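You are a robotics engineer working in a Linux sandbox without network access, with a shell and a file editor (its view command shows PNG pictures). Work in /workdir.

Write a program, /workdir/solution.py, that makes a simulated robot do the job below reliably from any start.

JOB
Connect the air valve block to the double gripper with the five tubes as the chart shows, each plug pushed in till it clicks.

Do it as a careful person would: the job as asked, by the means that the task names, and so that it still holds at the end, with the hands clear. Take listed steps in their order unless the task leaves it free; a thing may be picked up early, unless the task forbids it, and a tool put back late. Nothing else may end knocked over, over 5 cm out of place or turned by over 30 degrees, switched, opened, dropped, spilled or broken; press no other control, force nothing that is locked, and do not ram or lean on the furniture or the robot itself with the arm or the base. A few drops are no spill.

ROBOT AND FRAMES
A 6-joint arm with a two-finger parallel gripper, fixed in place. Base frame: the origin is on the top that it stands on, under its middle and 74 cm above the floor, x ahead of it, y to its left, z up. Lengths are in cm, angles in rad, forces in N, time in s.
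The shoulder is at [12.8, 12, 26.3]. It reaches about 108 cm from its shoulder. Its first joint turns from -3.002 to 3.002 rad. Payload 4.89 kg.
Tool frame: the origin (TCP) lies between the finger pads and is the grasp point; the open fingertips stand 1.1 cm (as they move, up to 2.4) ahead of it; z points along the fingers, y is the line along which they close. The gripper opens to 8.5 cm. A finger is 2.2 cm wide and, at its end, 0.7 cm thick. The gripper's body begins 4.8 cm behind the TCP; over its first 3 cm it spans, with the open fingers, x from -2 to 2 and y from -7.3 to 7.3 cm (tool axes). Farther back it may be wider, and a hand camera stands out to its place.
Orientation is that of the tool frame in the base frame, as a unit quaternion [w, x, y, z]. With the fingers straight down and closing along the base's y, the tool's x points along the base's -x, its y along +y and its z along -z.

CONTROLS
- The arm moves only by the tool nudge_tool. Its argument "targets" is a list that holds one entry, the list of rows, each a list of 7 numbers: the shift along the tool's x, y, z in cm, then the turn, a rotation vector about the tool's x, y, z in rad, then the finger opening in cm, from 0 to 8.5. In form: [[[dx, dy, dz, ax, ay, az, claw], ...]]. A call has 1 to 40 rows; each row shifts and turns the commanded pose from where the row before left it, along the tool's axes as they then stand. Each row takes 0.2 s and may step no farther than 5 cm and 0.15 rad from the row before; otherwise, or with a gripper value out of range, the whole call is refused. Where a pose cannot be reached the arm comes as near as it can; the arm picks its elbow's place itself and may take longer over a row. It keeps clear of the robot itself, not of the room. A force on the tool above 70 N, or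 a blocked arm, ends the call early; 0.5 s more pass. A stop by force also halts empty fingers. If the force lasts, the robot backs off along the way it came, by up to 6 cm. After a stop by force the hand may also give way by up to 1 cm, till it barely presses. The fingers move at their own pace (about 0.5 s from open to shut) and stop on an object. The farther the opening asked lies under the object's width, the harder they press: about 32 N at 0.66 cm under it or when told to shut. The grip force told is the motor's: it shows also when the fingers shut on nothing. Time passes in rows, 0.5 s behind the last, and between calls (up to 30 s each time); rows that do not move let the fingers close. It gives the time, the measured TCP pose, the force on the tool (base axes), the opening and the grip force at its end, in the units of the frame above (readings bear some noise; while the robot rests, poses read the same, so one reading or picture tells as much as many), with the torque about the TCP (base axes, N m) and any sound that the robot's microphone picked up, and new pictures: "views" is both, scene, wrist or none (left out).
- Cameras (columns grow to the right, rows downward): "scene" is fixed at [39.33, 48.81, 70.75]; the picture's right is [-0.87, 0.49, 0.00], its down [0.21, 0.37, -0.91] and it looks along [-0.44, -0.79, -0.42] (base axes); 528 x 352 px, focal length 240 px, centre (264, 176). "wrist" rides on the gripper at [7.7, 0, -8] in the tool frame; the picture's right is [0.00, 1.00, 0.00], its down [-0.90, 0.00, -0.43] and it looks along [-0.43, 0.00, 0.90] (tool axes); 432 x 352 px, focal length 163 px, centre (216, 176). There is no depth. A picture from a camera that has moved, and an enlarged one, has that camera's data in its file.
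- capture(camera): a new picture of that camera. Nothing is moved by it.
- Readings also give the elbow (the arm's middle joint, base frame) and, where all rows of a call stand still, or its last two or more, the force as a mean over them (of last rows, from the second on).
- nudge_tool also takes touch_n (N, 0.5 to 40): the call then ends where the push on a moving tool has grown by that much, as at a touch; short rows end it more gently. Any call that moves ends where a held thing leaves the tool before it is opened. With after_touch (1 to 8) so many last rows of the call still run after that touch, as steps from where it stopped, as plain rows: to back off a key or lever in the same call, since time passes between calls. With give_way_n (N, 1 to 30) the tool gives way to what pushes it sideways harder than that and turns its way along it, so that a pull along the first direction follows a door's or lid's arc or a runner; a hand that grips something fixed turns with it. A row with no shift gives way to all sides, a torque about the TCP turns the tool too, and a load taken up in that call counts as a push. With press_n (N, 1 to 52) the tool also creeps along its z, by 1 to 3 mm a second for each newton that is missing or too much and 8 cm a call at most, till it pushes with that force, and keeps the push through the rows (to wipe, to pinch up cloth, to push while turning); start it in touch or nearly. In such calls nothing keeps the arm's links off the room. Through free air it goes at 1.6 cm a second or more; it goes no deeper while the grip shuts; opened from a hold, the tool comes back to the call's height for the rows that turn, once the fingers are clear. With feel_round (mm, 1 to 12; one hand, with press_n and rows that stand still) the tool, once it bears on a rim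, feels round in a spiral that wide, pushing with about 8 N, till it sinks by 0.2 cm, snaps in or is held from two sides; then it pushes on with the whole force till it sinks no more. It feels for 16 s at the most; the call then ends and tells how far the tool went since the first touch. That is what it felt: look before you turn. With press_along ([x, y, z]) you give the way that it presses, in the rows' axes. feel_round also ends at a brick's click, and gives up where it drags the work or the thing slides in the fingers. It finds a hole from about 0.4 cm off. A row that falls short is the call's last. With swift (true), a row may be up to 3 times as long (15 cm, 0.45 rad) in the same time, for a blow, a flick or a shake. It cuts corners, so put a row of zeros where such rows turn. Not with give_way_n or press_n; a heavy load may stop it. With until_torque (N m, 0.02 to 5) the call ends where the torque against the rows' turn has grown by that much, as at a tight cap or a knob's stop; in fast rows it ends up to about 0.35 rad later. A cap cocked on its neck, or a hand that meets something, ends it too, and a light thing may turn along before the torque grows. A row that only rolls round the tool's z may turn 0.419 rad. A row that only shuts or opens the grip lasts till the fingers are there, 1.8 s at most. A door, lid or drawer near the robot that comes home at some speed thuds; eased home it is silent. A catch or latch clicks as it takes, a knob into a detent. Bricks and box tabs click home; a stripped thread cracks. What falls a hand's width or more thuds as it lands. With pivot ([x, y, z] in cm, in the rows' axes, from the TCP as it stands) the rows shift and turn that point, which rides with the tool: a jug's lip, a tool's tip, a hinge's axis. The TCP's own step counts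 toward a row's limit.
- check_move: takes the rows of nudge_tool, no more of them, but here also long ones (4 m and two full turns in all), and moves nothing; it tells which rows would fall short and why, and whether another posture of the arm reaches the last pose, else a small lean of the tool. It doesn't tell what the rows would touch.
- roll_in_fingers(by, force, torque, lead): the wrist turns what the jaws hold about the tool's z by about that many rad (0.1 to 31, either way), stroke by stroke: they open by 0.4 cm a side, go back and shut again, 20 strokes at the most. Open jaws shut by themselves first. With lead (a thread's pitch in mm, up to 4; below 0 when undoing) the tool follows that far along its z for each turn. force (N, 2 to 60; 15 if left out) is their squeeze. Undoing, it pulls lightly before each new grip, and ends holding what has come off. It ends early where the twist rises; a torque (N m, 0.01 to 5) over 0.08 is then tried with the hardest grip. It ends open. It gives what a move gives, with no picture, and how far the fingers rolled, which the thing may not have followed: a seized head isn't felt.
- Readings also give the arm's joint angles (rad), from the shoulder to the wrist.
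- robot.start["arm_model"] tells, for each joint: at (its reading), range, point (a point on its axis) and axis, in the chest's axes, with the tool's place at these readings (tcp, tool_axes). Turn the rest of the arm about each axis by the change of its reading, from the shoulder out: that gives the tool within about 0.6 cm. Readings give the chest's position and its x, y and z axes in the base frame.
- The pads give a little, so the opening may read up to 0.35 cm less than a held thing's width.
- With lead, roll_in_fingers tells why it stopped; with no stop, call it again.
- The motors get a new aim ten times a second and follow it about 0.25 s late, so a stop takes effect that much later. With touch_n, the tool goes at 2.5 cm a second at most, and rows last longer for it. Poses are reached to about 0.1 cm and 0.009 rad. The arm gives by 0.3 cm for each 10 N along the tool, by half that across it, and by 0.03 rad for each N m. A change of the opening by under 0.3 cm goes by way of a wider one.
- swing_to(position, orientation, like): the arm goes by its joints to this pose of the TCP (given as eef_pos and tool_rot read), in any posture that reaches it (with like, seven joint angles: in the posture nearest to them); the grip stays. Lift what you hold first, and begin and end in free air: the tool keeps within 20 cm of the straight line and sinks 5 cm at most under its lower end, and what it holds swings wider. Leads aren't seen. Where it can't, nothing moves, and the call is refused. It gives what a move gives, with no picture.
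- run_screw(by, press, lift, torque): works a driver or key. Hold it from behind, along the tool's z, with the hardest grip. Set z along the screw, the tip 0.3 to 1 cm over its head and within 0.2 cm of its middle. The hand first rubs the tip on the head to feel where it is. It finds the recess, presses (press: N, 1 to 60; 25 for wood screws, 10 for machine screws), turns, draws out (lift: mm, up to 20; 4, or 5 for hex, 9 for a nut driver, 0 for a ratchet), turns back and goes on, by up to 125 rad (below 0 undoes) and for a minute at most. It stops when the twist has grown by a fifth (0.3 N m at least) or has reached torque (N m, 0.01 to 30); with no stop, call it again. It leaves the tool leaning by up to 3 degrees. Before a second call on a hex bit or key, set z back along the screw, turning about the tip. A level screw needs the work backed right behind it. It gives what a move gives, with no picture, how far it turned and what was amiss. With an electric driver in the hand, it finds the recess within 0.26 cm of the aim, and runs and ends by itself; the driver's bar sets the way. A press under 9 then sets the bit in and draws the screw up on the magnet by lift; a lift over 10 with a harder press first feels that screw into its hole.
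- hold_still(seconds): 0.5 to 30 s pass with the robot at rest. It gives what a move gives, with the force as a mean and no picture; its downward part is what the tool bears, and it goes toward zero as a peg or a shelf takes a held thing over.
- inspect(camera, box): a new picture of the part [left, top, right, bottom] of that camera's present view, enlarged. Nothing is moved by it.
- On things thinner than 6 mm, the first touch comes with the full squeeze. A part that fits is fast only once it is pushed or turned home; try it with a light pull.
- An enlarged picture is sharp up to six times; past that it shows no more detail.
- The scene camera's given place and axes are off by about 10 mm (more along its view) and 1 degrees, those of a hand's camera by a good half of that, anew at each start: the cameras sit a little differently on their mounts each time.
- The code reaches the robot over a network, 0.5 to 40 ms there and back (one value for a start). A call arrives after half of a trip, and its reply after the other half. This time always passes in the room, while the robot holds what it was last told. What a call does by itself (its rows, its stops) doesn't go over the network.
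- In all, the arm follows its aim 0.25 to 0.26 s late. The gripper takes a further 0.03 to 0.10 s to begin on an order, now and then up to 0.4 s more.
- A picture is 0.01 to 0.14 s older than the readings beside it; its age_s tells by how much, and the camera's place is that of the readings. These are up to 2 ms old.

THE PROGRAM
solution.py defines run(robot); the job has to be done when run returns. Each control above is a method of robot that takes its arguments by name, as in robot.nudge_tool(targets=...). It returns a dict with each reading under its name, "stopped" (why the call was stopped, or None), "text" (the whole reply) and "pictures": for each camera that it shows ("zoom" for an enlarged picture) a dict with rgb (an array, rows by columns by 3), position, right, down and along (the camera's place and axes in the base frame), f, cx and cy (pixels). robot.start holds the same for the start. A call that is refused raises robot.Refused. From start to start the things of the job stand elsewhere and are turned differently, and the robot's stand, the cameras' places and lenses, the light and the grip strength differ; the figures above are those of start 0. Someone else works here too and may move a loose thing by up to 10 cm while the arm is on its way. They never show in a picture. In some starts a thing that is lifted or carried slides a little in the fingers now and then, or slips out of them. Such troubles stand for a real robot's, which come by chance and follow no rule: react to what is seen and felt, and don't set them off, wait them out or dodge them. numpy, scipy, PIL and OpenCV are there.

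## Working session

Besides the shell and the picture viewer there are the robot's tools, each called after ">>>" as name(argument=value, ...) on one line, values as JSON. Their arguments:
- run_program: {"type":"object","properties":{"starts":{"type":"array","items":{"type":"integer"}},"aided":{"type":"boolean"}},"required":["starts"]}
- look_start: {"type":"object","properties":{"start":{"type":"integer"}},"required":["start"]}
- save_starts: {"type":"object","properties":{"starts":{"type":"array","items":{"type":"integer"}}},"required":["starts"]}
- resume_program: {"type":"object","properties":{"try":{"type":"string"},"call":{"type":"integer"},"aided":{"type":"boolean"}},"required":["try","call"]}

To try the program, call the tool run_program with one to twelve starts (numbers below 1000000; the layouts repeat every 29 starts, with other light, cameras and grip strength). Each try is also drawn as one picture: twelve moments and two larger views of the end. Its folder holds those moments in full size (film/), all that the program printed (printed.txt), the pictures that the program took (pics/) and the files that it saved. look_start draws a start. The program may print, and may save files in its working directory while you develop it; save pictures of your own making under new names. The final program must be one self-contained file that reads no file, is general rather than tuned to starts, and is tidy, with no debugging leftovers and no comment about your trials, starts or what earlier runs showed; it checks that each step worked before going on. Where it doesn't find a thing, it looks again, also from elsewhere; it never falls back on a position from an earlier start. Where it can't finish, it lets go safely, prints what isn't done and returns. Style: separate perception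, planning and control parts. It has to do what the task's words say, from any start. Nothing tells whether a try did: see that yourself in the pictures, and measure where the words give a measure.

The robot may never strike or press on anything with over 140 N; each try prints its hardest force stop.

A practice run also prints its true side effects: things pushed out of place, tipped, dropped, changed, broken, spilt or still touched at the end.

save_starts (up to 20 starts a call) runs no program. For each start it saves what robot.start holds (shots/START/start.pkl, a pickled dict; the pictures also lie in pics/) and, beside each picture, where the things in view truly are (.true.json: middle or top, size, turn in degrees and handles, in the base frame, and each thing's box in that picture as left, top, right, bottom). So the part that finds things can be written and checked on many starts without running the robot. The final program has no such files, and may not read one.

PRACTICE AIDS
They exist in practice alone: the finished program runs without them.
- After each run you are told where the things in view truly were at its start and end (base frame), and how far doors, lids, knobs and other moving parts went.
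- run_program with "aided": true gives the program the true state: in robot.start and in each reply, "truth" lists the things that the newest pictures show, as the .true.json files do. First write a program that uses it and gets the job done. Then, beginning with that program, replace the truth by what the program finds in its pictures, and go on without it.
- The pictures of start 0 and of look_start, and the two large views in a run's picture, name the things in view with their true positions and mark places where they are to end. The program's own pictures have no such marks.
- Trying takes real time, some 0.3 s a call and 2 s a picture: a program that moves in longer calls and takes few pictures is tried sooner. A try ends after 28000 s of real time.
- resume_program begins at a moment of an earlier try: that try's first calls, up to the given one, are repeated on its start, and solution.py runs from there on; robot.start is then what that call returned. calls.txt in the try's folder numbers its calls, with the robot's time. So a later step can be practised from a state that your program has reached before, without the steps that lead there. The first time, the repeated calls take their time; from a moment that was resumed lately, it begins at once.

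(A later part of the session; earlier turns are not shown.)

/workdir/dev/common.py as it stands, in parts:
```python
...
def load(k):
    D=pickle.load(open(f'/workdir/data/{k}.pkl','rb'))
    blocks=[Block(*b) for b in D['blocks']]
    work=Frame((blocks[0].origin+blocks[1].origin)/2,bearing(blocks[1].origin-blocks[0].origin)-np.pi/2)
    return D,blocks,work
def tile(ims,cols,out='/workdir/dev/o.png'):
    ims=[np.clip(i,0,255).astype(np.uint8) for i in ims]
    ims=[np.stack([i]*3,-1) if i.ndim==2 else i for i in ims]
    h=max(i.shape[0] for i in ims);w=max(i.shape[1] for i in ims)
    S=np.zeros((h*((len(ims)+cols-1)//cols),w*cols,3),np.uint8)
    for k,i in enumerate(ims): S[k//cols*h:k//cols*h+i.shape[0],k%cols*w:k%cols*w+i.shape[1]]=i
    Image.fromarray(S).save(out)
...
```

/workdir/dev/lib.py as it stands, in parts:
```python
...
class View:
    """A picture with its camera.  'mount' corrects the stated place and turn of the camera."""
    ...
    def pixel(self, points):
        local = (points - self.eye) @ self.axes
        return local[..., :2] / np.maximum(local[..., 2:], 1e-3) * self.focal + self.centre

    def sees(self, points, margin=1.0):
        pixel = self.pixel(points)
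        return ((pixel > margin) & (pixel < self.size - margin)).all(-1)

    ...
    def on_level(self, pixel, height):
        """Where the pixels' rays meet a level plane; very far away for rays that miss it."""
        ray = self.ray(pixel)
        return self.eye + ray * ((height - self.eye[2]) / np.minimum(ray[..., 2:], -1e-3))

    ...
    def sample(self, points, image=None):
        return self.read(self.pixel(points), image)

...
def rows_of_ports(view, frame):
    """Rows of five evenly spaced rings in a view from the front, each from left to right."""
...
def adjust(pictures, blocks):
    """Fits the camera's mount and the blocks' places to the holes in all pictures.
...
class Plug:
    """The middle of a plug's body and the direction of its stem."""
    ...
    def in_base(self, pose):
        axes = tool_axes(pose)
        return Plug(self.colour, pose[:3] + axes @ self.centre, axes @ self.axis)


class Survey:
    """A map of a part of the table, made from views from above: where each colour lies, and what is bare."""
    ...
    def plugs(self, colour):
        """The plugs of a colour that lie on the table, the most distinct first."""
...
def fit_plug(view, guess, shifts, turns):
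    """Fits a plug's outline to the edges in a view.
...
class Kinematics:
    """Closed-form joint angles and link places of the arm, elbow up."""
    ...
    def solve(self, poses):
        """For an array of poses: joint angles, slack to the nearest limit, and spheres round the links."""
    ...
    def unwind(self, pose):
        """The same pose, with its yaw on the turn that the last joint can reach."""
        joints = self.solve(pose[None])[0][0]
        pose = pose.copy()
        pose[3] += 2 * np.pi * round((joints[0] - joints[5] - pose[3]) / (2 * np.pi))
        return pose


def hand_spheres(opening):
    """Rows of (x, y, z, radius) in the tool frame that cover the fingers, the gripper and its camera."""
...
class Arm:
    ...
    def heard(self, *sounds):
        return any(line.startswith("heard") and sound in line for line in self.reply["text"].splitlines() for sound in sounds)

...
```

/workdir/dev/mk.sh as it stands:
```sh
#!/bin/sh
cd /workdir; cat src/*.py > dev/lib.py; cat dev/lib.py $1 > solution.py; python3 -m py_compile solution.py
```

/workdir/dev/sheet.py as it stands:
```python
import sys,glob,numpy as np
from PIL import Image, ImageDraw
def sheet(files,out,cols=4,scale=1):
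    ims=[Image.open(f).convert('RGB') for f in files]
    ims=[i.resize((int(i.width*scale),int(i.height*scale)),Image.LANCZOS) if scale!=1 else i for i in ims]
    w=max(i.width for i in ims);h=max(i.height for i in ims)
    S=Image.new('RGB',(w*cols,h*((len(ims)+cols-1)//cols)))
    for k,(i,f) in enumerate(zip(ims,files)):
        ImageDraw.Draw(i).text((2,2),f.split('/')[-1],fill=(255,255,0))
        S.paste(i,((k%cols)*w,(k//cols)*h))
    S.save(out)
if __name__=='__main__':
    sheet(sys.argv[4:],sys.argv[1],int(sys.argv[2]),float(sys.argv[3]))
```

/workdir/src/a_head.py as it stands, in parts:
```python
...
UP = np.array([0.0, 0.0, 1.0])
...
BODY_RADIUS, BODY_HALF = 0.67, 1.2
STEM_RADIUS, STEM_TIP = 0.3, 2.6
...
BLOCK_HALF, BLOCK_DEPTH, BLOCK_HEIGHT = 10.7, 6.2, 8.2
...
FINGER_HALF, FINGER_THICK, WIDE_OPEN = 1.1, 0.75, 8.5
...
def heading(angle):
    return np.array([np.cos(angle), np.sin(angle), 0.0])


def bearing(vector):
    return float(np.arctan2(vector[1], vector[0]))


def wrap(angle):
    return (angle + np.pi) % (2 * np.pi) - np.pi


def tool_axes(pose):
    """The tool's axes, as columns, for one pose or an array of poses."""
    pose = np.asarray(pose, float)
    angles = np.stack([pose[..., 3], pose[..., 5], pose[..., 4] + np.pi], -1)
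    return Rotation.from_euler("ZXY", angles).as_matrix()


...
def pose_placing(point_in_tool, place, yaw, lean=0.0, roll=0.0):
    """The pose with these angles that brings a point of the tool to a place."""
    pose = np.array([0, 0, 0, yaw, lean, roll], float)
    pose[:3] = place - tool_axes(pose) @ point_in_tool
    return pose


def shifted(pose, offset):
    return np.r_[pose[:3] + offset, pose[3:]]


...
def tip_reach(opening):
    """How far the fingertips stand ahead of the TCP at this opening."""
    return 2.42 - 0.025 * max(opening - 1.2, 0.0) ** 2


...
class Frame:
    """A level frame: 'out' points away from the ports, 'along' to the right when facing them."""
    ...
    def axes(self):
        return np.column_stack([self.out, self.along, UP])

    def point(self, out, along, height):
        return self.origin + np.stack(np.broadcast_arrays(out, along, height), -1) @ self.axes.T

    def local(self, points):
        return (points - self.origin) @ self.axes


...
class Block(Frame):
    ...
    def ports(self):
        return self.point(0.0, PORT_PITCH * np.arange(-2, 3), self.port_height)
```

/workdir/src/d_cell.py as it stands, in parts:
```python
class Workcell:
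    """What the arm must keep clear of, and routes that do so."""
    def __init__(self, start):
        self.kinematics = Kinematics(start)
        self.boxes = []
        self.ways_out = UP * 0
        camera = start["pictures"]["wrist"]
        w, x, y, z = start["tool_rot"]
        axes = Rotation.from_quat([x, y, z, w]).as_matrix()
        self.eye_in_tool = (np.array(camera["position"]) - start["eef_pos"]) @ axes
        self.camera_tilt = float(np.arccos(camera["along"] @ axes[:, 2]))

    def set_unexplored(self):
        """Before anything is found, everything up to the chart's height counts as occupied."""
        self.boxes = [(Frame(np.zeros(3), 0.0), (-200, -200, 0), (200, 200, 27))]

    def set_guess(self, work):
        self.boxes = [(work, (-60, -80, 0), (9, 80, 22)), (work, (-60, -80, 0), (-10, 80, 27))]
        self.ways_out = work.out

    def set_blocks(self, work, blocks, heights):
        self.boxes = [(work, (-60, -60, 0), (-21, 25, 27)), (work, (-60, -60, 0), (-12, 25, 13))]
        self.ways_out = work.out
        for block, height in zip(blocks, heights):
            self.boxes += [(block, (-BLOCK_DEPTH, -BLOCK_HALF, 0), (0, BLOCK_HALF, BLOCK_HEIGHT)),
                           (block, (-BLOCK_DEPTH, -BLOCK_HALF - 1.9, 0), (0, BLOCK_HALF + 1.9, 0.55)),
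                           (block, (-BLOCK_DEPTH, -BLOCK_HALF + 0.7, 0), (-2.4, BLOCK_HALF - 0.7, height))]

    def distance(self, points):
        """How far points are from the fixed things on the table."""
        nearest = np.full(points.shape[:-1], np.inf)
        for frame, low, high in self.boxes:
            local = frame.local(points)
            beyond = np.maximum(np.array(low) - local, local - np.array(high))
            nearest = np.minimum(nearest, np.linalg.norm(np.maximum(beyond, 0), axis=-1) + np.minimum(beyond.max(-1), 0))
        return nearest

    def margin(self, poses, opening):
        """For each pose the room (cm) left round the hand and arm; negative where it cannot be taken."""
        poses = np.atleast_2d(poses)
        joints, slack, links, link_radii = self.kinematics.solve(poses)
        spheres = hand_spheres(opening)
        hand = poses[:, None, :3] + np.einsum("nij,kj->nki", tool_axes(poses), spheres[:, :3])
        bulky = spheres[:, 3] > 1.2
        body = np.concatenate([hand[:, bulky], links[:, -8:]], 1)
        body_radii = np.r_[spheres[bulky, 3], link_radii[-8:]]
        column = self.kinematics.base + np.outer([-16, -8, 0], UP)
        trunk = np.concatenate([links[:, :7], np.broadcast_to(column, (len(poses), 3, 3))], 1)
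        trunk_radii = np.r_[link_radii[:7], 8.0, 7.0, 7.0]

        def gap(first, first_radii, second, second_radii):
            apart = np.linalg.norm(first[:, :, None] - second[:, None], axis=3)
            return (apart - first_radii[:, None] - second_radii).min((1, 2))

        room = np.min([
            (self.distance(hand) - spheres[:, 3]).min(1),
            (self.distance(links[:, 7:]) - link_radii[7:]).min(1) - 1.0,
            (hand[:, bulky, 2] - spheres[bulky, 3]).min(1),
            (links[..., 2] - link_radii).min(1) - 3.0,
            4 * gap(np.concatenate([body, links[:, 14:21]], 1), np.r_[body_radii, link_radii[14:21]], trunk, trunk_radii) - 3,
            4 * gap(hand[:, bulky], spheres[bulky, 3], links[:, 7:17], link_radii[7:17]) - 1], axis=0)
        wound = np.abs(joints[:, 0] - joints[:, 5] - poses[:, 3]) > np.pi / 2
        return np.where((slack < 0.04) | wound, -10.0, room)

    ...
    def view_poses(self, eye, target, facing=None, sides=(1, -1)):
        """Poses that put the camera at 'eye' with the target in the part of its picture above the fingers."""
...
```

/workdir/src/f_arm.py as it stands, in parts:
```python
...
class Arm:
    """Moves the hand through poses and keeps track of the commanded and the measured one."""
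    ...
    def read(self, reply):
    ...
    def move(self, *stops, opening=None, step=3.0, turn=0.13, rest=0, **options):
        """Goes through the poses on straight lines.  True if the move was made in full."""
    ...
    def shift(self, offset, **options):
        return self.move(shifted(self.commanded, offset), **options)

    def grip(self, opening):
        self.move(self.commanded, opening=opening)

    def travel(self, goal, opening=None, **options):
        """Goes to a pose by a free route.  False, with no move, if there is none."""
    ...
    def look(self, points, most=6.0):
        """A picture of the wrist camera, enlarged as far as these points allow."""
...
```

```bash
cd /workdir && python3 - <<'E'
p='src/d_cell.py';s=open(p).read()
s=s.replace('''        self.ways_out = UP * 0
''','''        self.outward = np.zeros(3)
        self.load = np.zeros((0, 4))
        self.leash = np.zeros(3), np.inf
''').replace('self.ways_out','self.outward')
s=s.replace('''    def distance(self, points):''','''    def set_load(self, held=None, anchor=None, length=np.inf):
        """Takes account of a plug in the hand, and of a tube that ties the hand to an anchor."""
        self.load = np.array([[*held.tip, STEM_RADIUS]]) if held else np.zeros((0, 4))
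        self.leash = (np.zeros(3), np.inf) if anchor is None else (anchor, length)

    def distance(self, points):''')
s=s.replace("        spheres = hand_spheres(opening)\n","        spheres = np.concatenate([hand_spheres(opening), self.load])\n")
s=s.replace('''        return np.where((slack < 0.04) | wound, -10.0, room)''','''        taut = np.linalg.norm(poses[:, :3] - self.leash[0], axis=1) > self.leash[1]
        return np.where((slack < 0.04) | wound | taut, -10.0, room)''')
open(p,'w').write(s)
p='src/f_arm.py';s=open(p).read()
s=s.replace('''    def grip(self, opening):''','''    def settle(self, goal, tolerance=0.06):
        """Corrects the commanded pose till the fingertips are where this pose has them."""
        tips = np.array([0, 0, tip_reach(0)])
        for _ in range(3):
            error = goal[:3] + tool_axes(goal) @ tips - self.position - self.axes @ tips
            if np.linalg.norm(error) < tolerance:
                break
            self.move(shifted(self.commanded, error), rest=1)

    def grip(self, opening):''')
open(p,'w').write(s)
E
cat > src/e_plan.py <<'E'


@dataclass(frozen=True)
class Grip:
    """A way to take a lying plug by its body."""
    side: int       # 1: the camera is over the stem, -1: over the tube
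    rake: float     # how far the fingers point forward
    roll: float     # how far the hand is tilted about the plug's axis
    depth: float    # how far the fingertips reach past the plug's axis
    opening: float

    SETBACK = 0.3   # of the fingers from the front of the body

    @property
    def turn(self):
        return np.pi if self.side > 0 else 0.0

    def held(self, colour):
        """The plug in the tool frame."""
        sine, cosine = np.sin(self.rake), np.cos(self.rake)
        forward, down = np.array([self.side * cosine, 0, sine]), np.array([-self.side * sine, 0, cosine])
        ahead = FINGER_HALF * cosine + tip_reach(0) * sine + self.SETBACK - BODY_HALF
        below = FINGER_HALF * sine + tip_reach(0) * cosine - self.depth
        return Plug(colour, ahead * forward + below * down, forward)

    def pose(self, plug):
        return pose_placing(self.held(plug.colour).centre, plug.centre, bearing(plug.axis) + self.turn,
                            self.side * self.rake, self.roll)

    def lift(self, pose, distance):
        """The pose drawn back from the plug, square to its axis."""
        return shifted(pose, distance * (np.cos(self.roll) * UP - np.sin(self.roll) * heading(pose[3] + np.pi / 2)))

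    def hindrance(self, ahead, aside, tall):
        """How much of what lies at these places round the plug the fingers would meet."""
        front = BODY_HALF - self.SETBACK
        corner = front - 2 * FINGER_HALF * np.cos(self.rake)
        rise = np.maximum((ahead - corner) * np.tan(self.rake), (corner - ahead) / np.tan(max(self.rake, 0.01)))
        underside = BODY_RADIUS - self.depth + np.maximum(rise - 0.05, 0) - np.abs(aside * np.sin(self.roll))
        swept = (ahead < front + 0.1) & (np.abs(aside) < self.opening / 2 + FINGER_THICK + 0.1)
        return np.sum(swept & (underside < tall))


def level_pose(held, place, direction, like):
    """The pose, with a yaw near that of 'like', that holds a plug level with its middle at a place."""
    side = np.sign(held.axis[0])
    yaw = like[3] + wrap(bearing(direction) + (np.pi if side > 0 else 0.0) - like[3])
    return pose_placing(held.centre, place, yaw, side * np.arctan2(held.axis[2], abs(held.axis[0])))


def docking_pose(held, port, block, gap, like):
    """The pose that holds a plug square to a port, with its tip a gap in front of it."""
    return level_pose(held, port + (gap + STEM_TIP) * block.out, -block.out, like)
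E
cat > dev/hook_x.py <<'E'

import pickle,time
CHART={'blue':(0,1),'red':(1,0),'green':(2,4),'yellow':(3,2),'black':(4,3)}
def hiding(blocks):
    return [b for k in blocks for b in ((k,(-6.5,-10.9,0),(.2,10.9,8.4)),(k,(-6.5,-12.7,0),(.45,12.7,.6)),(k,(-6.2,-10,0),(-2.4,10,21)))]
class X:
    def __init__(s,robot):
        np.set_printoptions(precision=2,suppress=True,linewidth=200)
        s.robot=robot;s.cell=cell=Workcell(robot.start);s.arm=arm=Arm(robot,cell)
        T=[t for t in robot.start['truth'] if 'air tube' in t['name']]
        c=np.mean([t['centre'] for t in T],0)*[1,1,0]
        E=np.array([p for t in T for p in np.array(t['corners'])-t['centre']])[:,:2];d=np.linalg.svd(E)[2][0]
        ang=bearing(d)+np.pi/2
        if heading(ang)@(c-cell.kinematics.base)<0: ang-=np.pi
        work=Frame(c-11*heading(ang),wrap(ang));cell.set_guess(work)
        blocks=[]
        for k in (-15,15):
            s.goview(work.point(27,k*.7,25),work.point(0,k,4.75),sides=(-1,1))
            v=arm.look(work.point(0,[k-19,k+19],4.75))
            for b in map(block_at,rows_of_ports(v,work)):
                if all(np.linalg.norm(b.origin-o.origin)>10 for o in blocks): blocks.append(b)
        blocks.sort(key=lambda b:b.origin@work.along)
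        work=Frame((blocks[0].origin+blocks[1].origin)/2,bearing(blocks[1].origin-blocks[0].origin)-np.pi/2)
        cell.set_blocks(work,blocks,[22,22]);cal=[]
        for k,side,o,a,z in ((0,1,14,7,19),(1,1,13,-8,17),(1,-1,17,4,19),(0,-1,12,-3,15)):
            b=blocks[k]
            if s.goview(b.point(o,a,z),b.point(0,0,4.75),sides=(side,)): cal.append(arm.look(b.point([0,0,0,0],[-11.5,11.5,-11.5,11.5],[2,2,9,9])).picture)
        blocks,arm.mount,e=adjust(cal,blocks);s.blocks=blocks
        s.work=work=Frame((blocks[0].origin+blocks[1].origin)/2,bearing(blocks[1].origin-blocks[0].origin)-np.pi/2)
        cell.set_blocks(work,blocks,[14.5,22]);print(blocks)
    def goview(s,eye,target,opening=None,**k):
        for pose in s.cell.view_poses(eye,target,**k):
            if s.arm.travel(pose,opening): return True
        print('no view',eye,target);return False
    def survey(s,stations=(-32,0,32)):
        work=s.work;views=[]
        for a in stations:
            if s.goview(work.point(12,a,32),work.point(12,a,0),facing=work.angle+np.pi):
                views.append(s.arm.look(work.point([-4,26,-4,26],[a-19,a-19,a+19,a+19],0)))
        return Survey(views,work,(-6,27),(-52,52),hiding(s.blocks))
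    def pick(s,plug,grip):
        arm=s.arm;pose=s.cell.kinematics.unwind(grip.pose(plug))
        print('pick',plug.colour,s.work.local(plug.centre),'margin',s.cell.margin(pose,grip.opening))
        assert arm.travel(grip.lift(pose,4),grip.opening)
        v=arm.look(plug.centre+3.5*np.array([[1,1,0],[-1,-1,0],[1,-1,0],[-1,1,0]]));side=np.cross(UP,plug.axis)
        fit,sc=fit_plug(v,plug,[.5*plug.axis,.5*side],[.2*side]);print(' fit',fit.centre-plug.centre,round(bearing(fit.axis)-bearing(plug.axis),2),round(sc,2))
        pose=s.cell.kinematics.unwind(grip.pose(fit))
        arm.move(grip.lift(pose,.6),rest=1);arm.settle(grip.lift(pose,.6));arm.shift(pose[:3]-grip.lift(pose,.6)[:3],rest=1);arm.settle(pose)
        print(' at',arm.pose-pose,arm.force)
        arm.grip(0);print(' width',arm.width,arm.force)
        held=grip.held(plug.colour);arm.move(grip.lift(arm.commanded,9))
        return held
    def inhand(s,held):
        arm=s.arm;p=held.in_base(arm.pose);v=arm.look([p.tip+.9*p.axis,p.centre-2.6*p.axis],5)
        side=np.cross(UP,p.axis);f,sc=fit_plug(v,p,[.8*p.axis,.6*UP,.05*side],[.35*UP,.02*side])
        print(' inhand d axial %.2f up %.2f pitch %.3f side %.2f score %.2f'%((f.centre-p.centre)@p.axis,f.centre[2]-p.centre[2],f.axis[2]-p.axis[2],(f.centre-p.centre)@side,sc))
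    def insert(s,held,block,n,off=(0,0)):
        arm=s.arm;port=block.ports()[n]+off[0]*block.along+off[1]*UP
        s.cell.set_load(held)
        assert arm.travel(shifted(docking_pose(held,port,block,3,arm.commanded),3*UP))
        s.cell.set_load()
        g=docking_pose(held,port,block,.8,arm.commanded)
        arm.move(docking_pose(held,port,block,2,arm.commanded),g,rest=1);s.inhand(held);arm.settle(g)
        tip=lambda:block.local(held.in_base(arm.pose).tip)-block.local(block.ports()[n])
        print(' before',tip(),arm.force)
        t=arm.reply['clock']
        arm.read(s.robot.nudge_tool(targets=[[[0,0,0,0,0,0,0]]*3],press_n=22,feel_round=5,press_along=held.axis.tolist()))
        print(arm.reply['text'].split('clock')[0],[l for l in arm.reply['text'].splitlines() if 'heard' in l],'tip',tip(),arm.force,arm.reply['clock']-t)
        arm.commanded=arm.pose.copy()
        arm.move(arm.commanded,rest=2);print(' still',tip(),arm.force)
        for k in range(3):
            arm.shift(.2*block.out,rest=2);print(' pull',tip(),arm.force@block.axes)
        arm.grip(2.5);print(' open',tip(),arm.force@block.axes)
        arm.move(shifted(arm.commanded,-3*arm.axes[:,2]),shifted(arm.commanded,-3*arm.axes[:,2]+5*UP+2*block.out))
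def run(robot):
    x=X(robot);offs=iter([(0,0),(0,0),(.25,0),(0,.25),(0,-.3),(-.35,0),(0,0),(0,0),(0,0),(0,0)])
    for c in ('black','yellow','green','red','blue'):
        for k in (0,1):
            S=x.survey((32,0,-32) if k==0 else (-32,0,32));P=[p for sc,p in S.plugs(c)[:2-k]]
            p=min(P,key=lambda p:x.work.local(p.centre)[1])
            held=x.pick(p,Grip(-1,.25,0,.55,2.6) if k==0 else Grip(1,.7,0,.55,2.6))
            x.insert(held,x.blocks[k],CHART[c][k],next(offs))
    x.survey()
E
sh dev/mk.sh dev/hook_x.py
```

```text
(no output)
```

>>> run_program(starts=[4], aided=true)

```text
start 4: the program crashed; ended at 118 s after 50 calls; force stops 0; side effects: none; picture: runs/011_start4/film.png
truly, at the start (base frame, cm): blue air tube middle [46.1, -46.6, 0.4]; blue tube plug middle [45.6, -16.2, 0.7], turned 8.0 degrees; red air tube middle [45.9, -36.0, 0.4]; red tube plug middle [45.3, -66.6, 0.7], turned -179.0 degrees; red tube plug middle [47.1, -5.4, 0.7], turned 2.0 degrees; green air tube middle [41.6, -43.8, 0.3]; green tube plug middle [41.7, -13.1, 0.7], turned 0.0 degrees; yellow air tube middle [45.8, -33.8, 0.3]; yellow tube plug middle [49.1, -64.3, 0.7], turned 3.0 degrees; yellow tube plug middle [42.0, -3.3, 0.7], turned -174.0 degrees; black air tube middle [34.9, -42.3, 0.3]; black tube plug middle [33.6, -11.6, 0.7], turned 3.0 degrees
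truly, at the end (base frame, cm): blue air tube middle [46.1, -46.6, 0.4]; blue tube plug middle [45.6, -16.2, 0.7], turned 8.0 degrees; red air tube middle [45.9, -36.0, 0.4]; red tube plug middle [47.1, -5.4, 0.7], turned 2.0 degrees; green air tube middle [41.6, -43.8, 0.3]; green tube plug middle [41.7, -13.1, 0.7], turned 0.0 degrees; yellow air tube middle [45.8, -33.8, 0.3]; yellow tube plug middle [42.0, -3.3, 0.7], turned -174.0 degrees; black air tube middle [37.0, -33.9, 1.1]; black tube plug middle [33.6, -6.8, 0.7], turned -15.0 degrees
[Block(origin=array([ 29.43, -59.02,   0.  ]), angle=np.float64(0.005723250833045942), port_height=np.float64(4.74412162896379)), Block(origin=array([ 29.41, -29.02,   0.  ]), angle=np.float64(0.0043030233917231014), port_height=np.float64(4.74412162896379))]
pick black [  6.75 -28.78   0.67] margin [0.71]
 fit [0.02 0.21 0.  ] 0.04 0.61
 at [ 0.04  0.13  0.04 -0.   -0.    0.  ] [-0.3  0.8 -0.8]
 width 1.36 [-0.01 -0.12 -0.07]
 inhand d axial 0.38 up -0.21 pitch 0.045 side 0.05 score 0.53
 before [ 0.83 -0.01 -0.05] [ 0.3  0.  -0.7]
 [] tip [-0.88  0.04 -0.19] [5.43 0.31 0.5 ] 19.900000000000006
 still [-0.88  0.04 -0.19] [5.81 3.29 0.84]
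 pull [-0.87  0.04 -0.19] [0.01 6.02 1.57]
 pull [-0.86  0.04 -0.19] [-5.41  5.81  1.99]
 pull [-0.71  0.03 -0.21] [-8.73  7.95  2.61]
 open [-0.7   0.03 -0.21] [ 0.1   0.29 -0.16]
pick black [ 4.17 36.9   0.67] margin [-2.51]
Traceback (most recent call last):
  File "solution.py", line 861, in run
    held=x.pick(p,Grip(-1,.25,0,.55,2.6) if k==0 else Grip(1,.7,0,.55,2.6))
  File "solution.py", line 824, in pick
    assert arm.travel(grip.lift(pose,4),grip.opening)
           ~~~~~~~~~~^^^^^^^^^^^^^^^^^^^^^^^^^^^^^^^^
AssertionError
```

```bash
cd /workdir; R=runs/011_start4; ls $R $R/pics; tail -22 $R/calls.txt | cut -c1-260; python3 dev/sheet.py dev/o.png 3 1 $(ls $R/pics/*zoom*.png | tail -5) $R/film/11*
```

```text
runs/011_start4:
calls.txt
film
film.png
pics
printed.txt
solution.py

runs/011_start4/pics:
000_scene.json
000_scene.png
000_wrist.json
000_wrist.png
003_zoom.json
003_zoom.png
006_zoom.json
006_zoom.png
010_zoom.json
010_zoom.png
012_zoom.json
012_zoom.png
015_zoom.json
015_zoom.png
017_zoom.json
017_zoom.png
020_zoom.json
020_zoom.png
022_zoom.json
022_zoom.png
025_zoom.json
025_zoom.png
027_zoom.json
027_zoom.png
043_zoom.json
043_zoom.png
058_zoom.json
058_zoom.png
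060_zoom.json
060_zoom.png
062_zoom.json
062_zoom.png
29 68.9 s nudge_tool
30 69.8 s nudge_tool
31 70.9 s nudge_tool
32 74.2 s nudge_tool
33 75.5 s nudge_tool
34 75.6 s inspect
35 76.8 s nudge_tool
36 77.7 s nudge_tool
37 78.6 s nudge_tool
38 98.5 s nudge_tool
39 99.6 s nudge_tool
40 100.7 s nudge_tool
41 101.8 s nudge_tool
42 102.9 s nudge_tool
43 104.2 s nudge_tool
44 105.5 s nudge_tool
45 111.7 s nudge_tool
46 111.7 s inspect
47 114.6 s nudge_tool
48 114.6 s inspect
49 117.5 s nudge_tool
50 117.5 s inspect
```

View /workdir/dev/o.png

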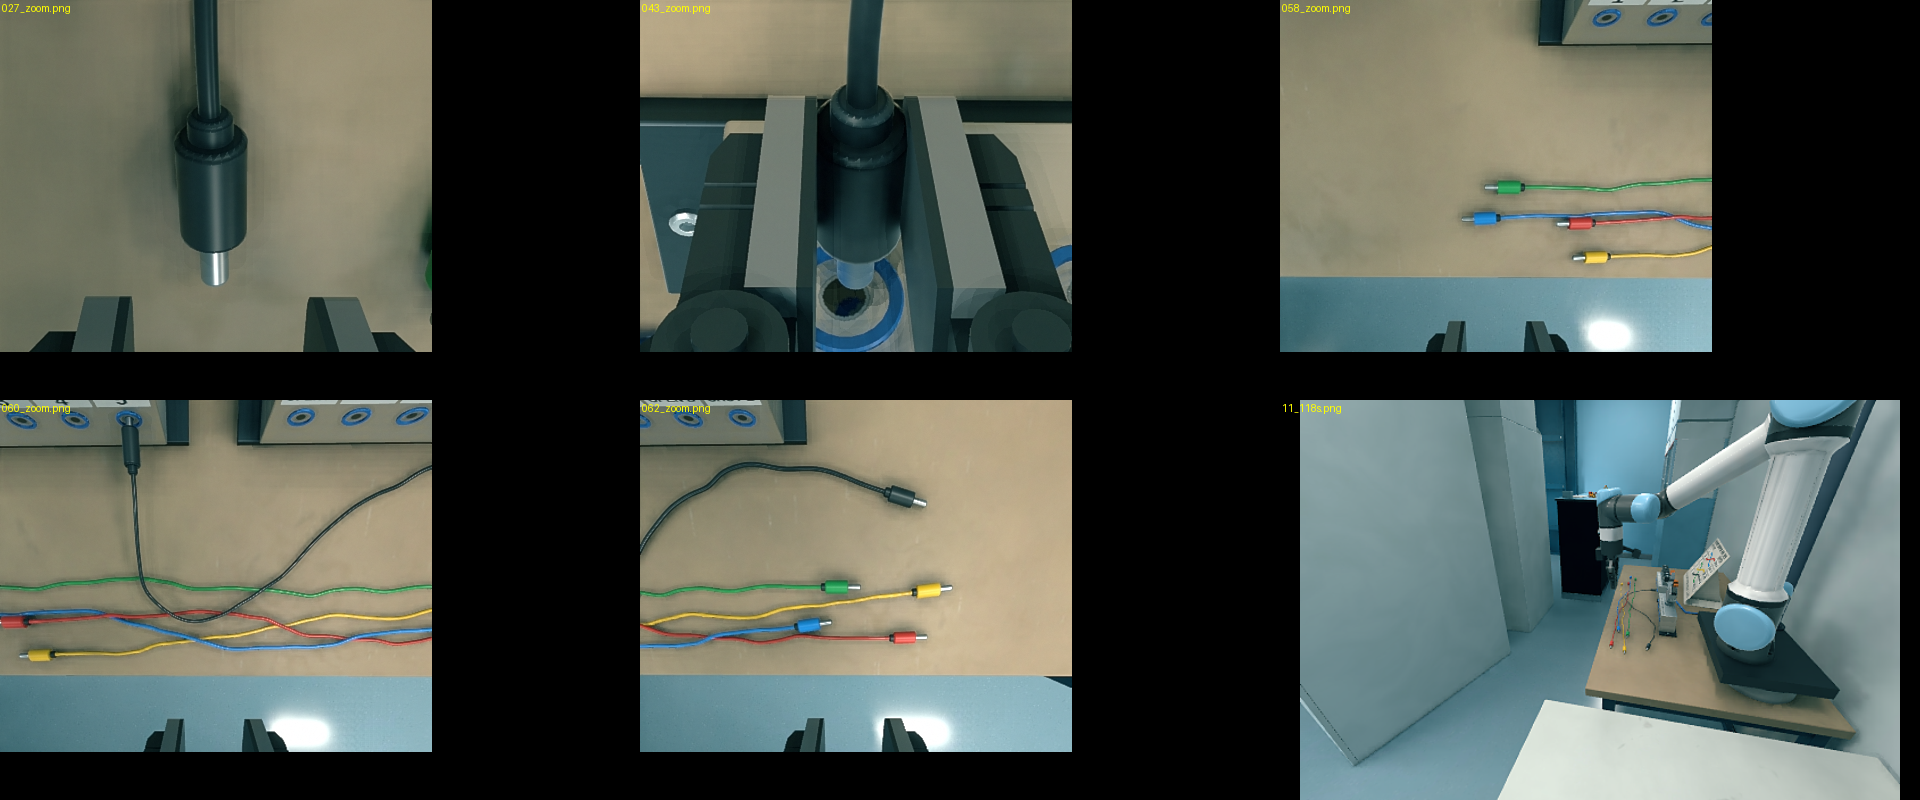

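```bash
cd /workdir/dev; cat >> common.py <<'E'
def drawbox(v,im,frame,low,high,col=(255,0,255)):
    C=np.array(list(itertools.product(*zip(low,high))),float)
    for a,b in itertools.combinations(C,2):
        if (a!=b).sum()==1:
            P=frame.point(*(a+np.linspace(0,1,20)[:,None]*(b-a)).T);P=P[(P-v.eye)@v.axes[:,2]>1]
            if len(P)>1: cv2.polylines(im,[np.clip(v.pixel(P),-3000,3000).astype(np.int32)],False,col,1)
E
cat > t15.py <<'E'
from common import *
ims=[]
for k in (0,3,5,8,13,14):
    D,blocks,work=load(k);v=View(D['start']['pictures']['scene']);im=v.rgb.copy()
    print(k,D['start']['chest position'],v.eye,Kinematics(D['start']).base)
    drawbox(v,im,Frame(np.zeros(3),0),(-17,-13,7),(17,13,10));ims.append(im)
tile(ims,3)
E
python3 t15.py
```

```text
0 [-0.12, -0.0, 26.31] [39.33 48.81 70.75] [ 5.88  0.01 26.31]
3 [0.01, 0.01, 26.31] [40.2  48.74 54.59] [ 6.01  0.01 26.31]
5 [-0.01, 0.02, 26.31] [ 21.64 -65.03  53.92] [ 5.99  0.02 26.31]
8 [-0.1, 0.01, 26.29] [40.38 48.72 54.68] [ 5.9   0.02 26.29]
13 [-0.01, -0.0, 26.31] [22.12 63.66 54.7 ] [ 5.99  0.   26.31]
14 [-0.01, 0.0, 26.3] [ 39.53 -49.63  70.  ] [ 5.99  0.   26.3 ]
```

View /workdir/dev/o.png

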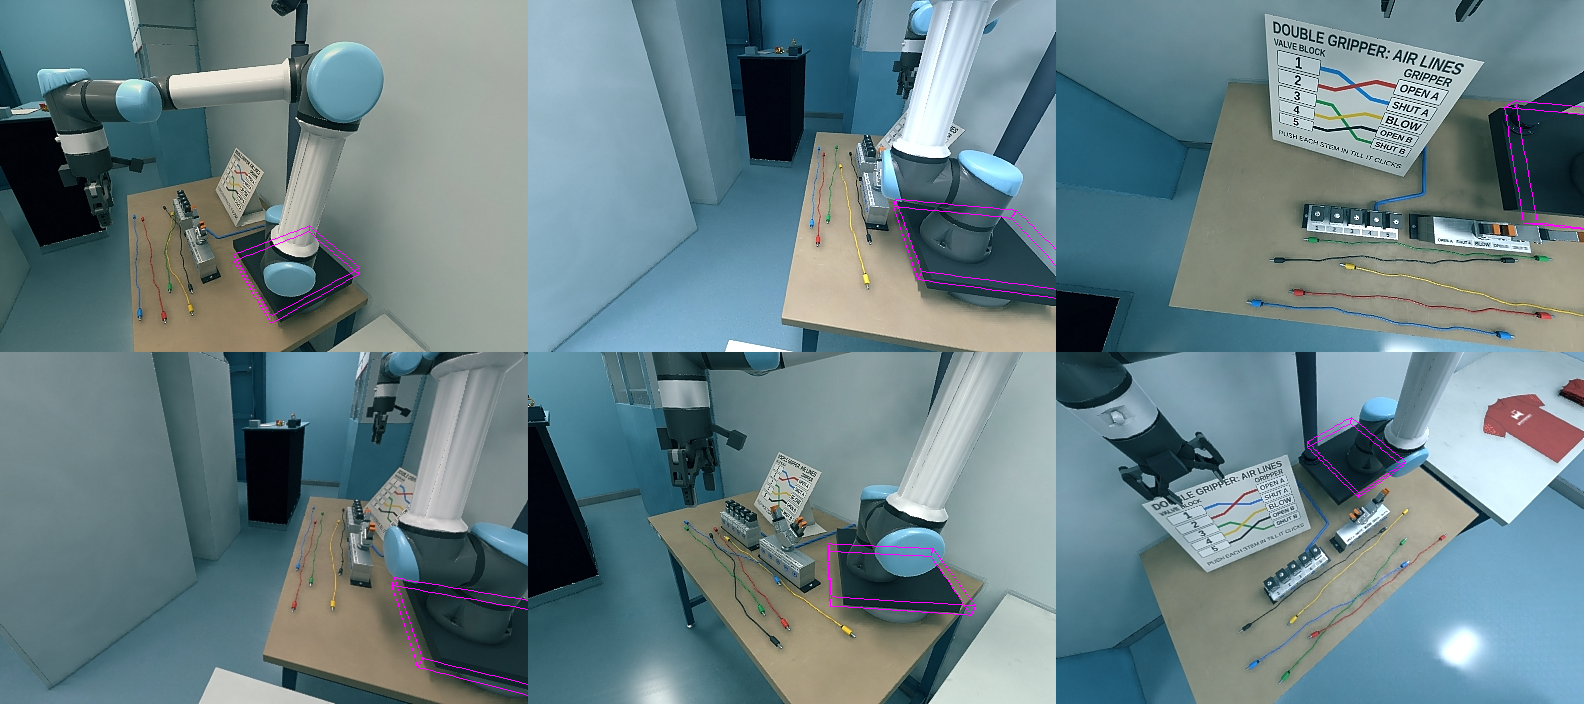

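```bash
cd /workdir/dev; cat > t15.py <<'E'
from common import *
for k,px in ((0,[(233,238),(278,316),(360,268)]),(13,[(300,178),(302,246),(437,248)]),(14,[(1302-1056,462-352),(1352-1056,500-352)]),(5,[(1491-1056,110),(1503-1056,205)])):
    D,blocks,work=load(k);v=View(D['start']['pictures']['scene']);print(k,v.on_level(np.array(px,float),10)[:,:2].round(1).tolist())
ims=[]
for k in (0,5,13):
    D,blocks,work=load(k)
    for p in D['search'][1:]+D['chart']:
        v=View(p,D['mount']);im=v.rgb.copy()
        drawbox(v,im,Frame(np.zeros(3),0),(-15,-21,7),(15.5,12,10))
        drawbox(v,im,blocks[1],(-5.5,-8,13),(-.8,8,21.5));drawbox(v,im,blocks[1],(-6.2,-10.7,0),(0,10.7,8.2),(0,255,0));drawbox(v,im,blocks[0],(-6.2,-10,8.2),(-2.4,10,14.5));ims.append(im)
tile(ims,2)
E
python3 t15.py
```

```text
0 [[13.7, -21.4], [15.5, 13.9], [-17.0, 13.0]]
13 [[16.7, -23.2], [17.3, 13.4], [-15.5, 11.1]]
14 [[-9.1, -21.5], [17.5, -17.3]]
5 [[-13.3, -20.2], [13.4, -20.7]]
```

View /workdir/dev/o.png

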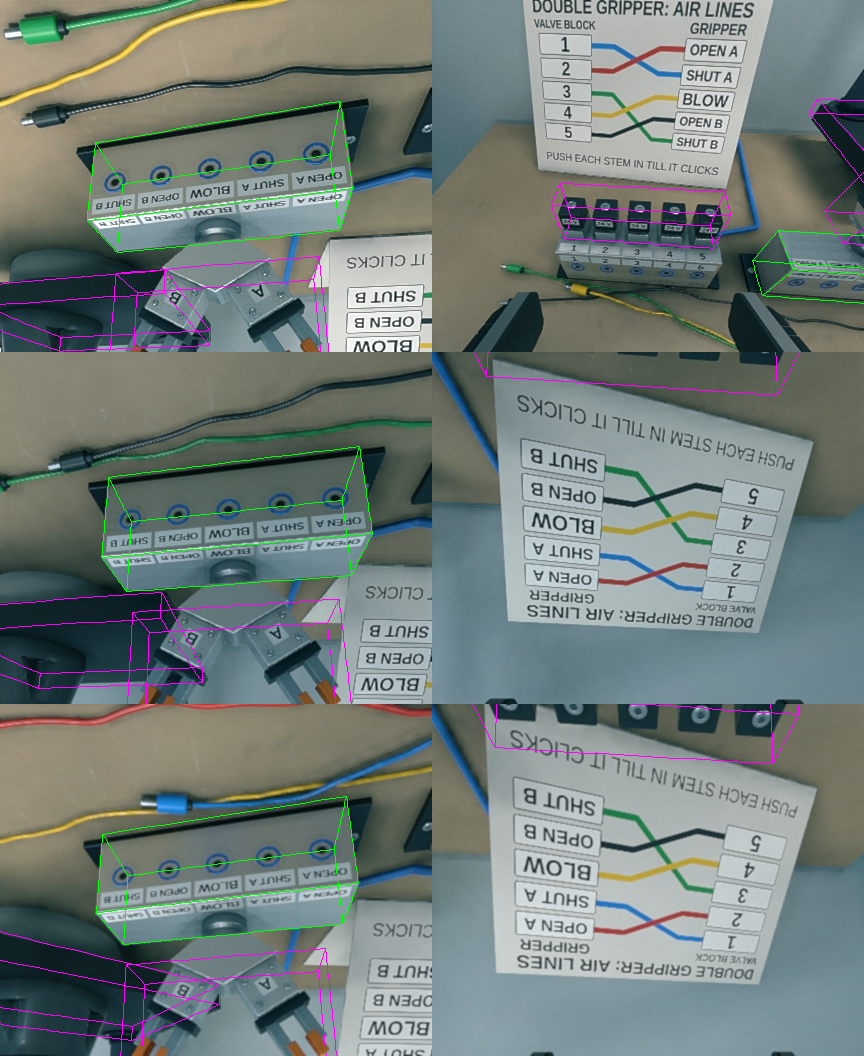

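```bash
cd /workdir/dev; cat > t15.py <<'E'
from common import *
D,blocks,work=load(5);b=blocks[1]
a,z=np.meshgrid(np.arange(-12,12,.08),np.arange(24,7,-.08))
V=[View(p,D['mount']) for p in D['search']+D['cal']+D['top']]
print([(round(v.sees(b.point(-2,a,z)).mean(),2),b.local(v.eye).round(0).tolist()) for v in V])
ims=[]
for o in (-1,-1.5,-2,-2.5,-3,-3.5):
    G=b.point(o,a,z);A,B=V[1].sample(G).mean(2),V[4].sample(G).mean(2)
    im=np.stack([A,B,B],-1).astype(np.uint8).copy();cv2.putText(im,str(o),(2,200),0,.6,(255,255,0),2)
    for q in (-8,8): cv2.line(im,(int((q+12)/.08),0),(int((q+12)/.08),300),(0,255,0))
    cv2.line(im,(0,int(2.5/.08)),(300,int(2.5/.08)),(0,255,0));ims.append(im)
tile(ims,3)
E
python3 t15.py
```

```text
[(np.float64(0.08), [26.0, -23.0, 25.0]), (np.float64(0.79), [25.0, -1.0, 25.0]), (np.float64(0.0), [15.0, -22.0, 18.0]), (np.float64(0.18), [15.0, -8.0, 16.0]), (np.float64(0.44), [18.0, 3.0, 19.0]), (np.float64(0.0), [12.0, -32.0, 15.0]), (np.float64(0.0), [13.0, -47.0, 31.0]), (np.float64(0.0), [13.0, -14.0, 31.0]), (np.float64(0.0), [13.0, 18.0, 31.0])]
```

View /workdir/dev/o.png

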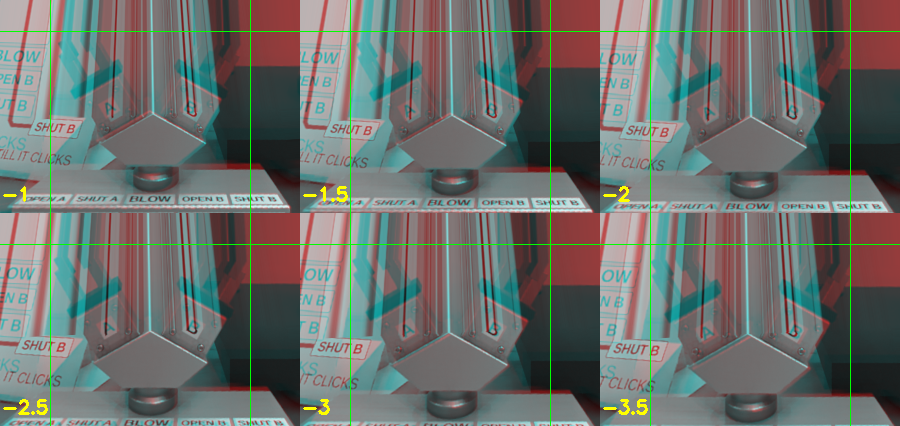

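```bash
cd /workdir; python3 - <<'E'
p='src/d_cell.py';s=open(p).read()
a=s.index('    def set_unexplored');b=s.index('    def set_load')
s=s[:a]+'''    def set_unexplored(self):
        """Before anything is found, everything up to the chart's height counts as occupied."""
        self.boxes = [(self.stand, (-200, -200, 0), (200, 200, 27))]

    def set_guess(self, work):
        self.boxes = [(work, (-60, -80, 0), (9, 80, 22)), (work, (-60, -80, 0), (-10, 80, 27))]
        self.outward = work.out

    def set_blocks(self, work, blocks, tops):
        """'tops' gives the half width and the height of what stands on each block."""
        self.block_boxes = []
        for block, (half, height) in zip(blocks, tops):
            self.block_boxes += [(block, (-BLOCK_DEPTH, -BLOCK_HALF, 0), (0, BLOCK_HALF, BLOCK_HEIGHT)),
                                 (block, (-BLOCK_DEPTH, -BLOCK_HALF - 1.9, 0), (0, BLOCK_HALF + 1.9, 0.55)),
                                 (block, (-BLOCK_DEPTH, -half, 0), (-2.35, half, height))]
        chart = [(work, (-60, -60, 0), (-21, 25, 27)), (work, (-60, -60, 0), (-12, 25, 13))]
        plate = (self.stand, (-16, -21.5, 0), (16, 12.5, 10.2))
        self.boxes = [*self.block_boxes, *chart, plate]
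        self.outward = work.out

'''+s[b:]
s=s.replace('''        self.boxes = []
''','''        self.stand = Frame(np.array(start["chest position"]) * [1, 1, 0], bearing(start["chest axes"][0]))
        self.boxes, self.block_boxes = [], []
''')
open(p,'w').write(s)
E
sed -i 's/\[22,22\]/[(10,22),(10,22)]/; s/\[14.5,22\]/[(10,14.5),(8,22)]/' dev/hook_x.py dev/hook_collect.py; sh dev/mk.sh dev/hook_x.py; cd dev; cat >> common.py <<'E'
def why(cell,pose,opening):
    poses=np.atleast_2d(pose);j,slack,links,lr=cell.kinematics.solve(poses);sp=hand_spheres(opening)
    hand=poses[:,None,:3]+np.einsum("nij,kj->nki",tool_axes(poses),sp[:,:3])
    h=(cell.distance(hand)-sp[:,3])[0];l=(cell.distance(links[:,7:])-lr[7:])[0]-1
    return 'margin %.2f hand %.2f@%s link %.2f@%d slack %.2f q %s'%(cell.margin(pose,opening)[0],h.min(),sp[h.argmin()],l.min(),l.argmin()+7,slack[0],j[0])
def setup(k):
    D,blocks,work=load(k);cell=Workcell(D['start']);cell.set_blocks(work,blocks,[(10,14.5),(8,22)]);return D,blocks,work,cell
E
cat > t16.py <<'E'
from common import *
D,blocks,work,cell=setup(4)
p=Plug('black',work.point(4.17,36.9,.67),heading(np.radians(73)))
for rake in (.5,.6,.7,.8):
  for roll in (0,.13,-.13):
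    g=Grip(1,rake,roll,.55,2.6);print(rake,roll,why(cell,cell.kinematics.unwind(g.pose(p)),2.6))
for side,rakes in ((1,(.45,.5,.55,.6,.7)),(-1,(.1,.15,.2,.25,.4,.5))):
  for rake in rakes:
    g=Grip(side,rake,0,.55,2.6);print(side,rake,[cell.margin([cell.kinematics.unwind(docking_pose(g.held('r'),q,b,-1.5,np.zeros(6))) for q in b.ports()],2.4) for b in blocks])
E
python3 t16.py
```

```text
0.5 0 margin -1.51 hand 1.22@[ -3.9   0.  -10.4   1.8] link -1.51@24 slack 0.17 q [-1.13  0.32  2.69  2.63  1.24  0.67]
0.5 0.13 margin -2.20 hand 1.13@[ -3.9   0.  -10.4   1.8] link -2.20@24 slack 0.09 q [-1.22  0.34  2.78  2.77  1.18  0.54]
0.5 -0.13 margin 0.64 hand 1.67@[ -3.9   0.  -10.4   1.8] link 0.64@26 slack 0.26 q [-1.06  0.33  2.61  2.49  1.3   0.78]
0.6 0 margin -3.06 hand 0.07@[ -3.9   0.  -10.4   1.8] link -3.06@24 slack 0.21 q [-1.18  0.35  2.66  2.52  1.21  0.59]
0.6 0.13 margin -4.66 hand -0.07@[ -3.9   0.  -10.4   1.8] link -4.66@24 slack 0.13 q [-1.27  0.36  2.73  2.63  1.15  0.46]
0.6 -0.13 margin -0.79 hand 0.68@[ -3.9   0.  -10.4   1.8] link -0.79@23 slack 0.29 q [-1.11  0.36  2.58  2.41  1.26  0.71]
0.7 0 margin -4.12 hand -0.76@[ -3.9   0.  -10.4   1.8] link -4.12@25 slack 0.25 q [-1.23  0.39  2.62  2.41  1.17  0.52]
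0.7 0.13 margin -6.29 hand -1.02@[ -3.9   0.  -10.4   1.8] link -6.29@24 slack 0.18 q [-1.3   0.39  2.68  2.5   1.13  0.38]
0.7 -0.13 margin -2.20 hand 0.05@[ -3.9   0.  -10.4   1.8] link -2.20@23 slack 0.32 q [-1.16  0.4   2.54  2.32  1.22  0.64]
0.8 0 margin -5.22 hand -1.07@[ -3.9   0.  -10.4   1.8] link -5.22@23 slack 0.29 q [-1.26  0.44  2.57  2.31  1.15  0.45]
0.8 0.13 margin -7.07 hand -1.63@[ -3.9   0.  -10.4   1.8] link -7.07@25 slack 0.23 q [-1.33  0.44  2.63  2.38  1.11  0.31]
0.8 -0.13 margin -3.03 hand -0.28@[ -3.9   0.  -10.4   1.8] link -3.03@23 slack 0.35 q [-1.2   0.45  2.51  2.23  1.19  0.57]
1 0.45 [array([0.34, 0.34, 0.34, 0.34, 0.34]), array([-1.27, -1.34, -1.34, -1.34, -1.27])]
1 0.5 [array([0.35, 0.35, 0.35, 0.35, 0.35]), array([-0.61, -0.65, -0.65, -0.65, -0.61])]
1 0.55 [array([0.36, 0.36, 0.36, 0.36, 0.36]), array([0.07, 0.04, 0.04, 0.04, 0.07])]
1 0.6 [array([0.36, 0.36, 0.36, 0.36, 0.36]), array([0.36, 0.36, 0.36, 0.36, 0.36])]
1 0.7 [array([0.37, 0.37, 0.37, 0.37, 0.37]), array([0.37, 0.37, 0.37, 0.37, 0.37])]
-1 0.1 [array([-0.67, -0.67, -0.67, -0.67, -0.67]), array([-0.88, -0.98, -0.98, -0.98, -0.88])]
-1 0.15 [array([-0.13, -0.13, -0.13, -0.13, -0.13]), array([-0.37, -0.43, -0.43, -0.43, -0.37])]
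-1 0.2 [array([0.27, 0.27, 0.27, 0.27, 0.27]), array([0.16, 0.12, 0.12, 0.12, 0.16])]
-1 0.25 [array([0.29, 0.29, 0.29, 0.29, 0.29]), array([0.29, 0.29, 0.29, 0.29, 0.29])]
-1 0.4 [array([0.33, 0.33, 0.33, 0.33, 0.33]), array([0.33, 0.33, 0.33, 0.33, 0.33])]
-1 0.5 [array([0.35, 0.35, 0.35, 0.35, 0.35]), array([0.35, 0.35, 0.35, 0.35, 0.35])]
```

```bash
cd /workdir; python3 - <<'E'
s=open('dev/hook_x.py').read()
s=s[:s.index('def run(robot):')]
open('dev/hook_base.py','w').write(s)
open('dev/h1.py','w').write('''
def run(robot):
    x=X(robot);arm=x.arm;S=x.survey((32,0,-32))
    for c,k,n,grip in (('green',0,2,Grip(-1,.25,0,.55,2.6)),('red',1,0,Grip(1,.65,0,.55,2.6))):
        P=sorted([p for sc,p in S.plugs(c)[:2]],key=lambda p:x.work.local(p.centre)[1])
        held=x.pick(P[k],grip);block=x.blocks[k];port=block.ports()[n]
        tip=lambda:block.local(held.in_base(arm.pose).tip)-block.local(port)
        assert arm.travel(shifted(docking_pose(held,port,block,3,arm.commanded),3*UP))
        arm.move(docking_pose(held,port,block,2,arm.commanded),rest=1);x.inhand(held)
        for off in ((0,0),(.12,0),(.2,0),(-.12,0),(-.2,0),(0,.12),(0,.2),(0,-.12),(0,-.2),(0,-.3)):
            g=docking_pose(held,port+off[0]*block.along+off[1]*UP,block,.5,arm.commanded)
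            arm.move(g,rest=1);arm.settle(g,.04);t0=tip();back=arm.commanded.copy()
            ok=arm.shift(-1.05*block.out,step=.1,touch_n=9,rest=2)
            print(off,'from',t0,'to',tip(),arm.force@block.axes,ok)
            arm.move(back,step=.4)
        x.inhand(held)
        for off in ((.35,0),(0,.35),(-.2,-.3)):
            g=docking_pose(held,port+off[0]*block.along+off[1]*UP,block,.3,arm.commanded)
            arm.move(g,rest=1);arm.settle(g,.04);t0=tip();t=arm.reply['clock']
            arm.read(robot.nudge_tool(targets=[[[0,0,0,0,0,0,0]]*3],press_n=9,feel_round=5,press_along=held.axis.tolist()))
            print(off,'from',t0,'to',tip(),arm.force@block.axes,round(arm.reply['clock']-t),arm.reply['stopped'],[l for l in arm.reply['text'].splitlines() if not l.split(':')[0] in ('clock','eef_pos','tool_rot','force','torque','grip_width','grasp_force','joint angles','elbow','chest position','chest axes','mean force')])
            arm.commanded=arm.pose.copy();arm.shift(2*block.out,step=.3,rest=2);arm.commanded=arm.pose.copy();print('   out',tip())
        x.inhand(held)
        g=docking_pose(held,port,block,.5,arm.commanded);arm.move(g,rest=1);arm.settle(g,.04)
        for i in range(14):
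            arm.shift(-.2*block.out,rest=2);print('   push',tip(),arm.force@block.axes,arm.heard('snap'))
            if arm.force@block.out>24: break
        for i in range(6):
            arm.shift(.2*block.out,rest=2);print('   pull',tip(),arm.force@block.axes)
        arm.shift(-.5*block.out);arm.grip(2.5)
        arm.move(shifted(arm.commanded,-3*arm.axes[:,2]),shifted(arm.commanded,-3*arm.axes[:,2]+5*UP+2*block.out))
    x.survey()
''')
E
sh dev/mk.sh "dev/hook_base.py dev/h1.py"
```

```text
(no output)
```

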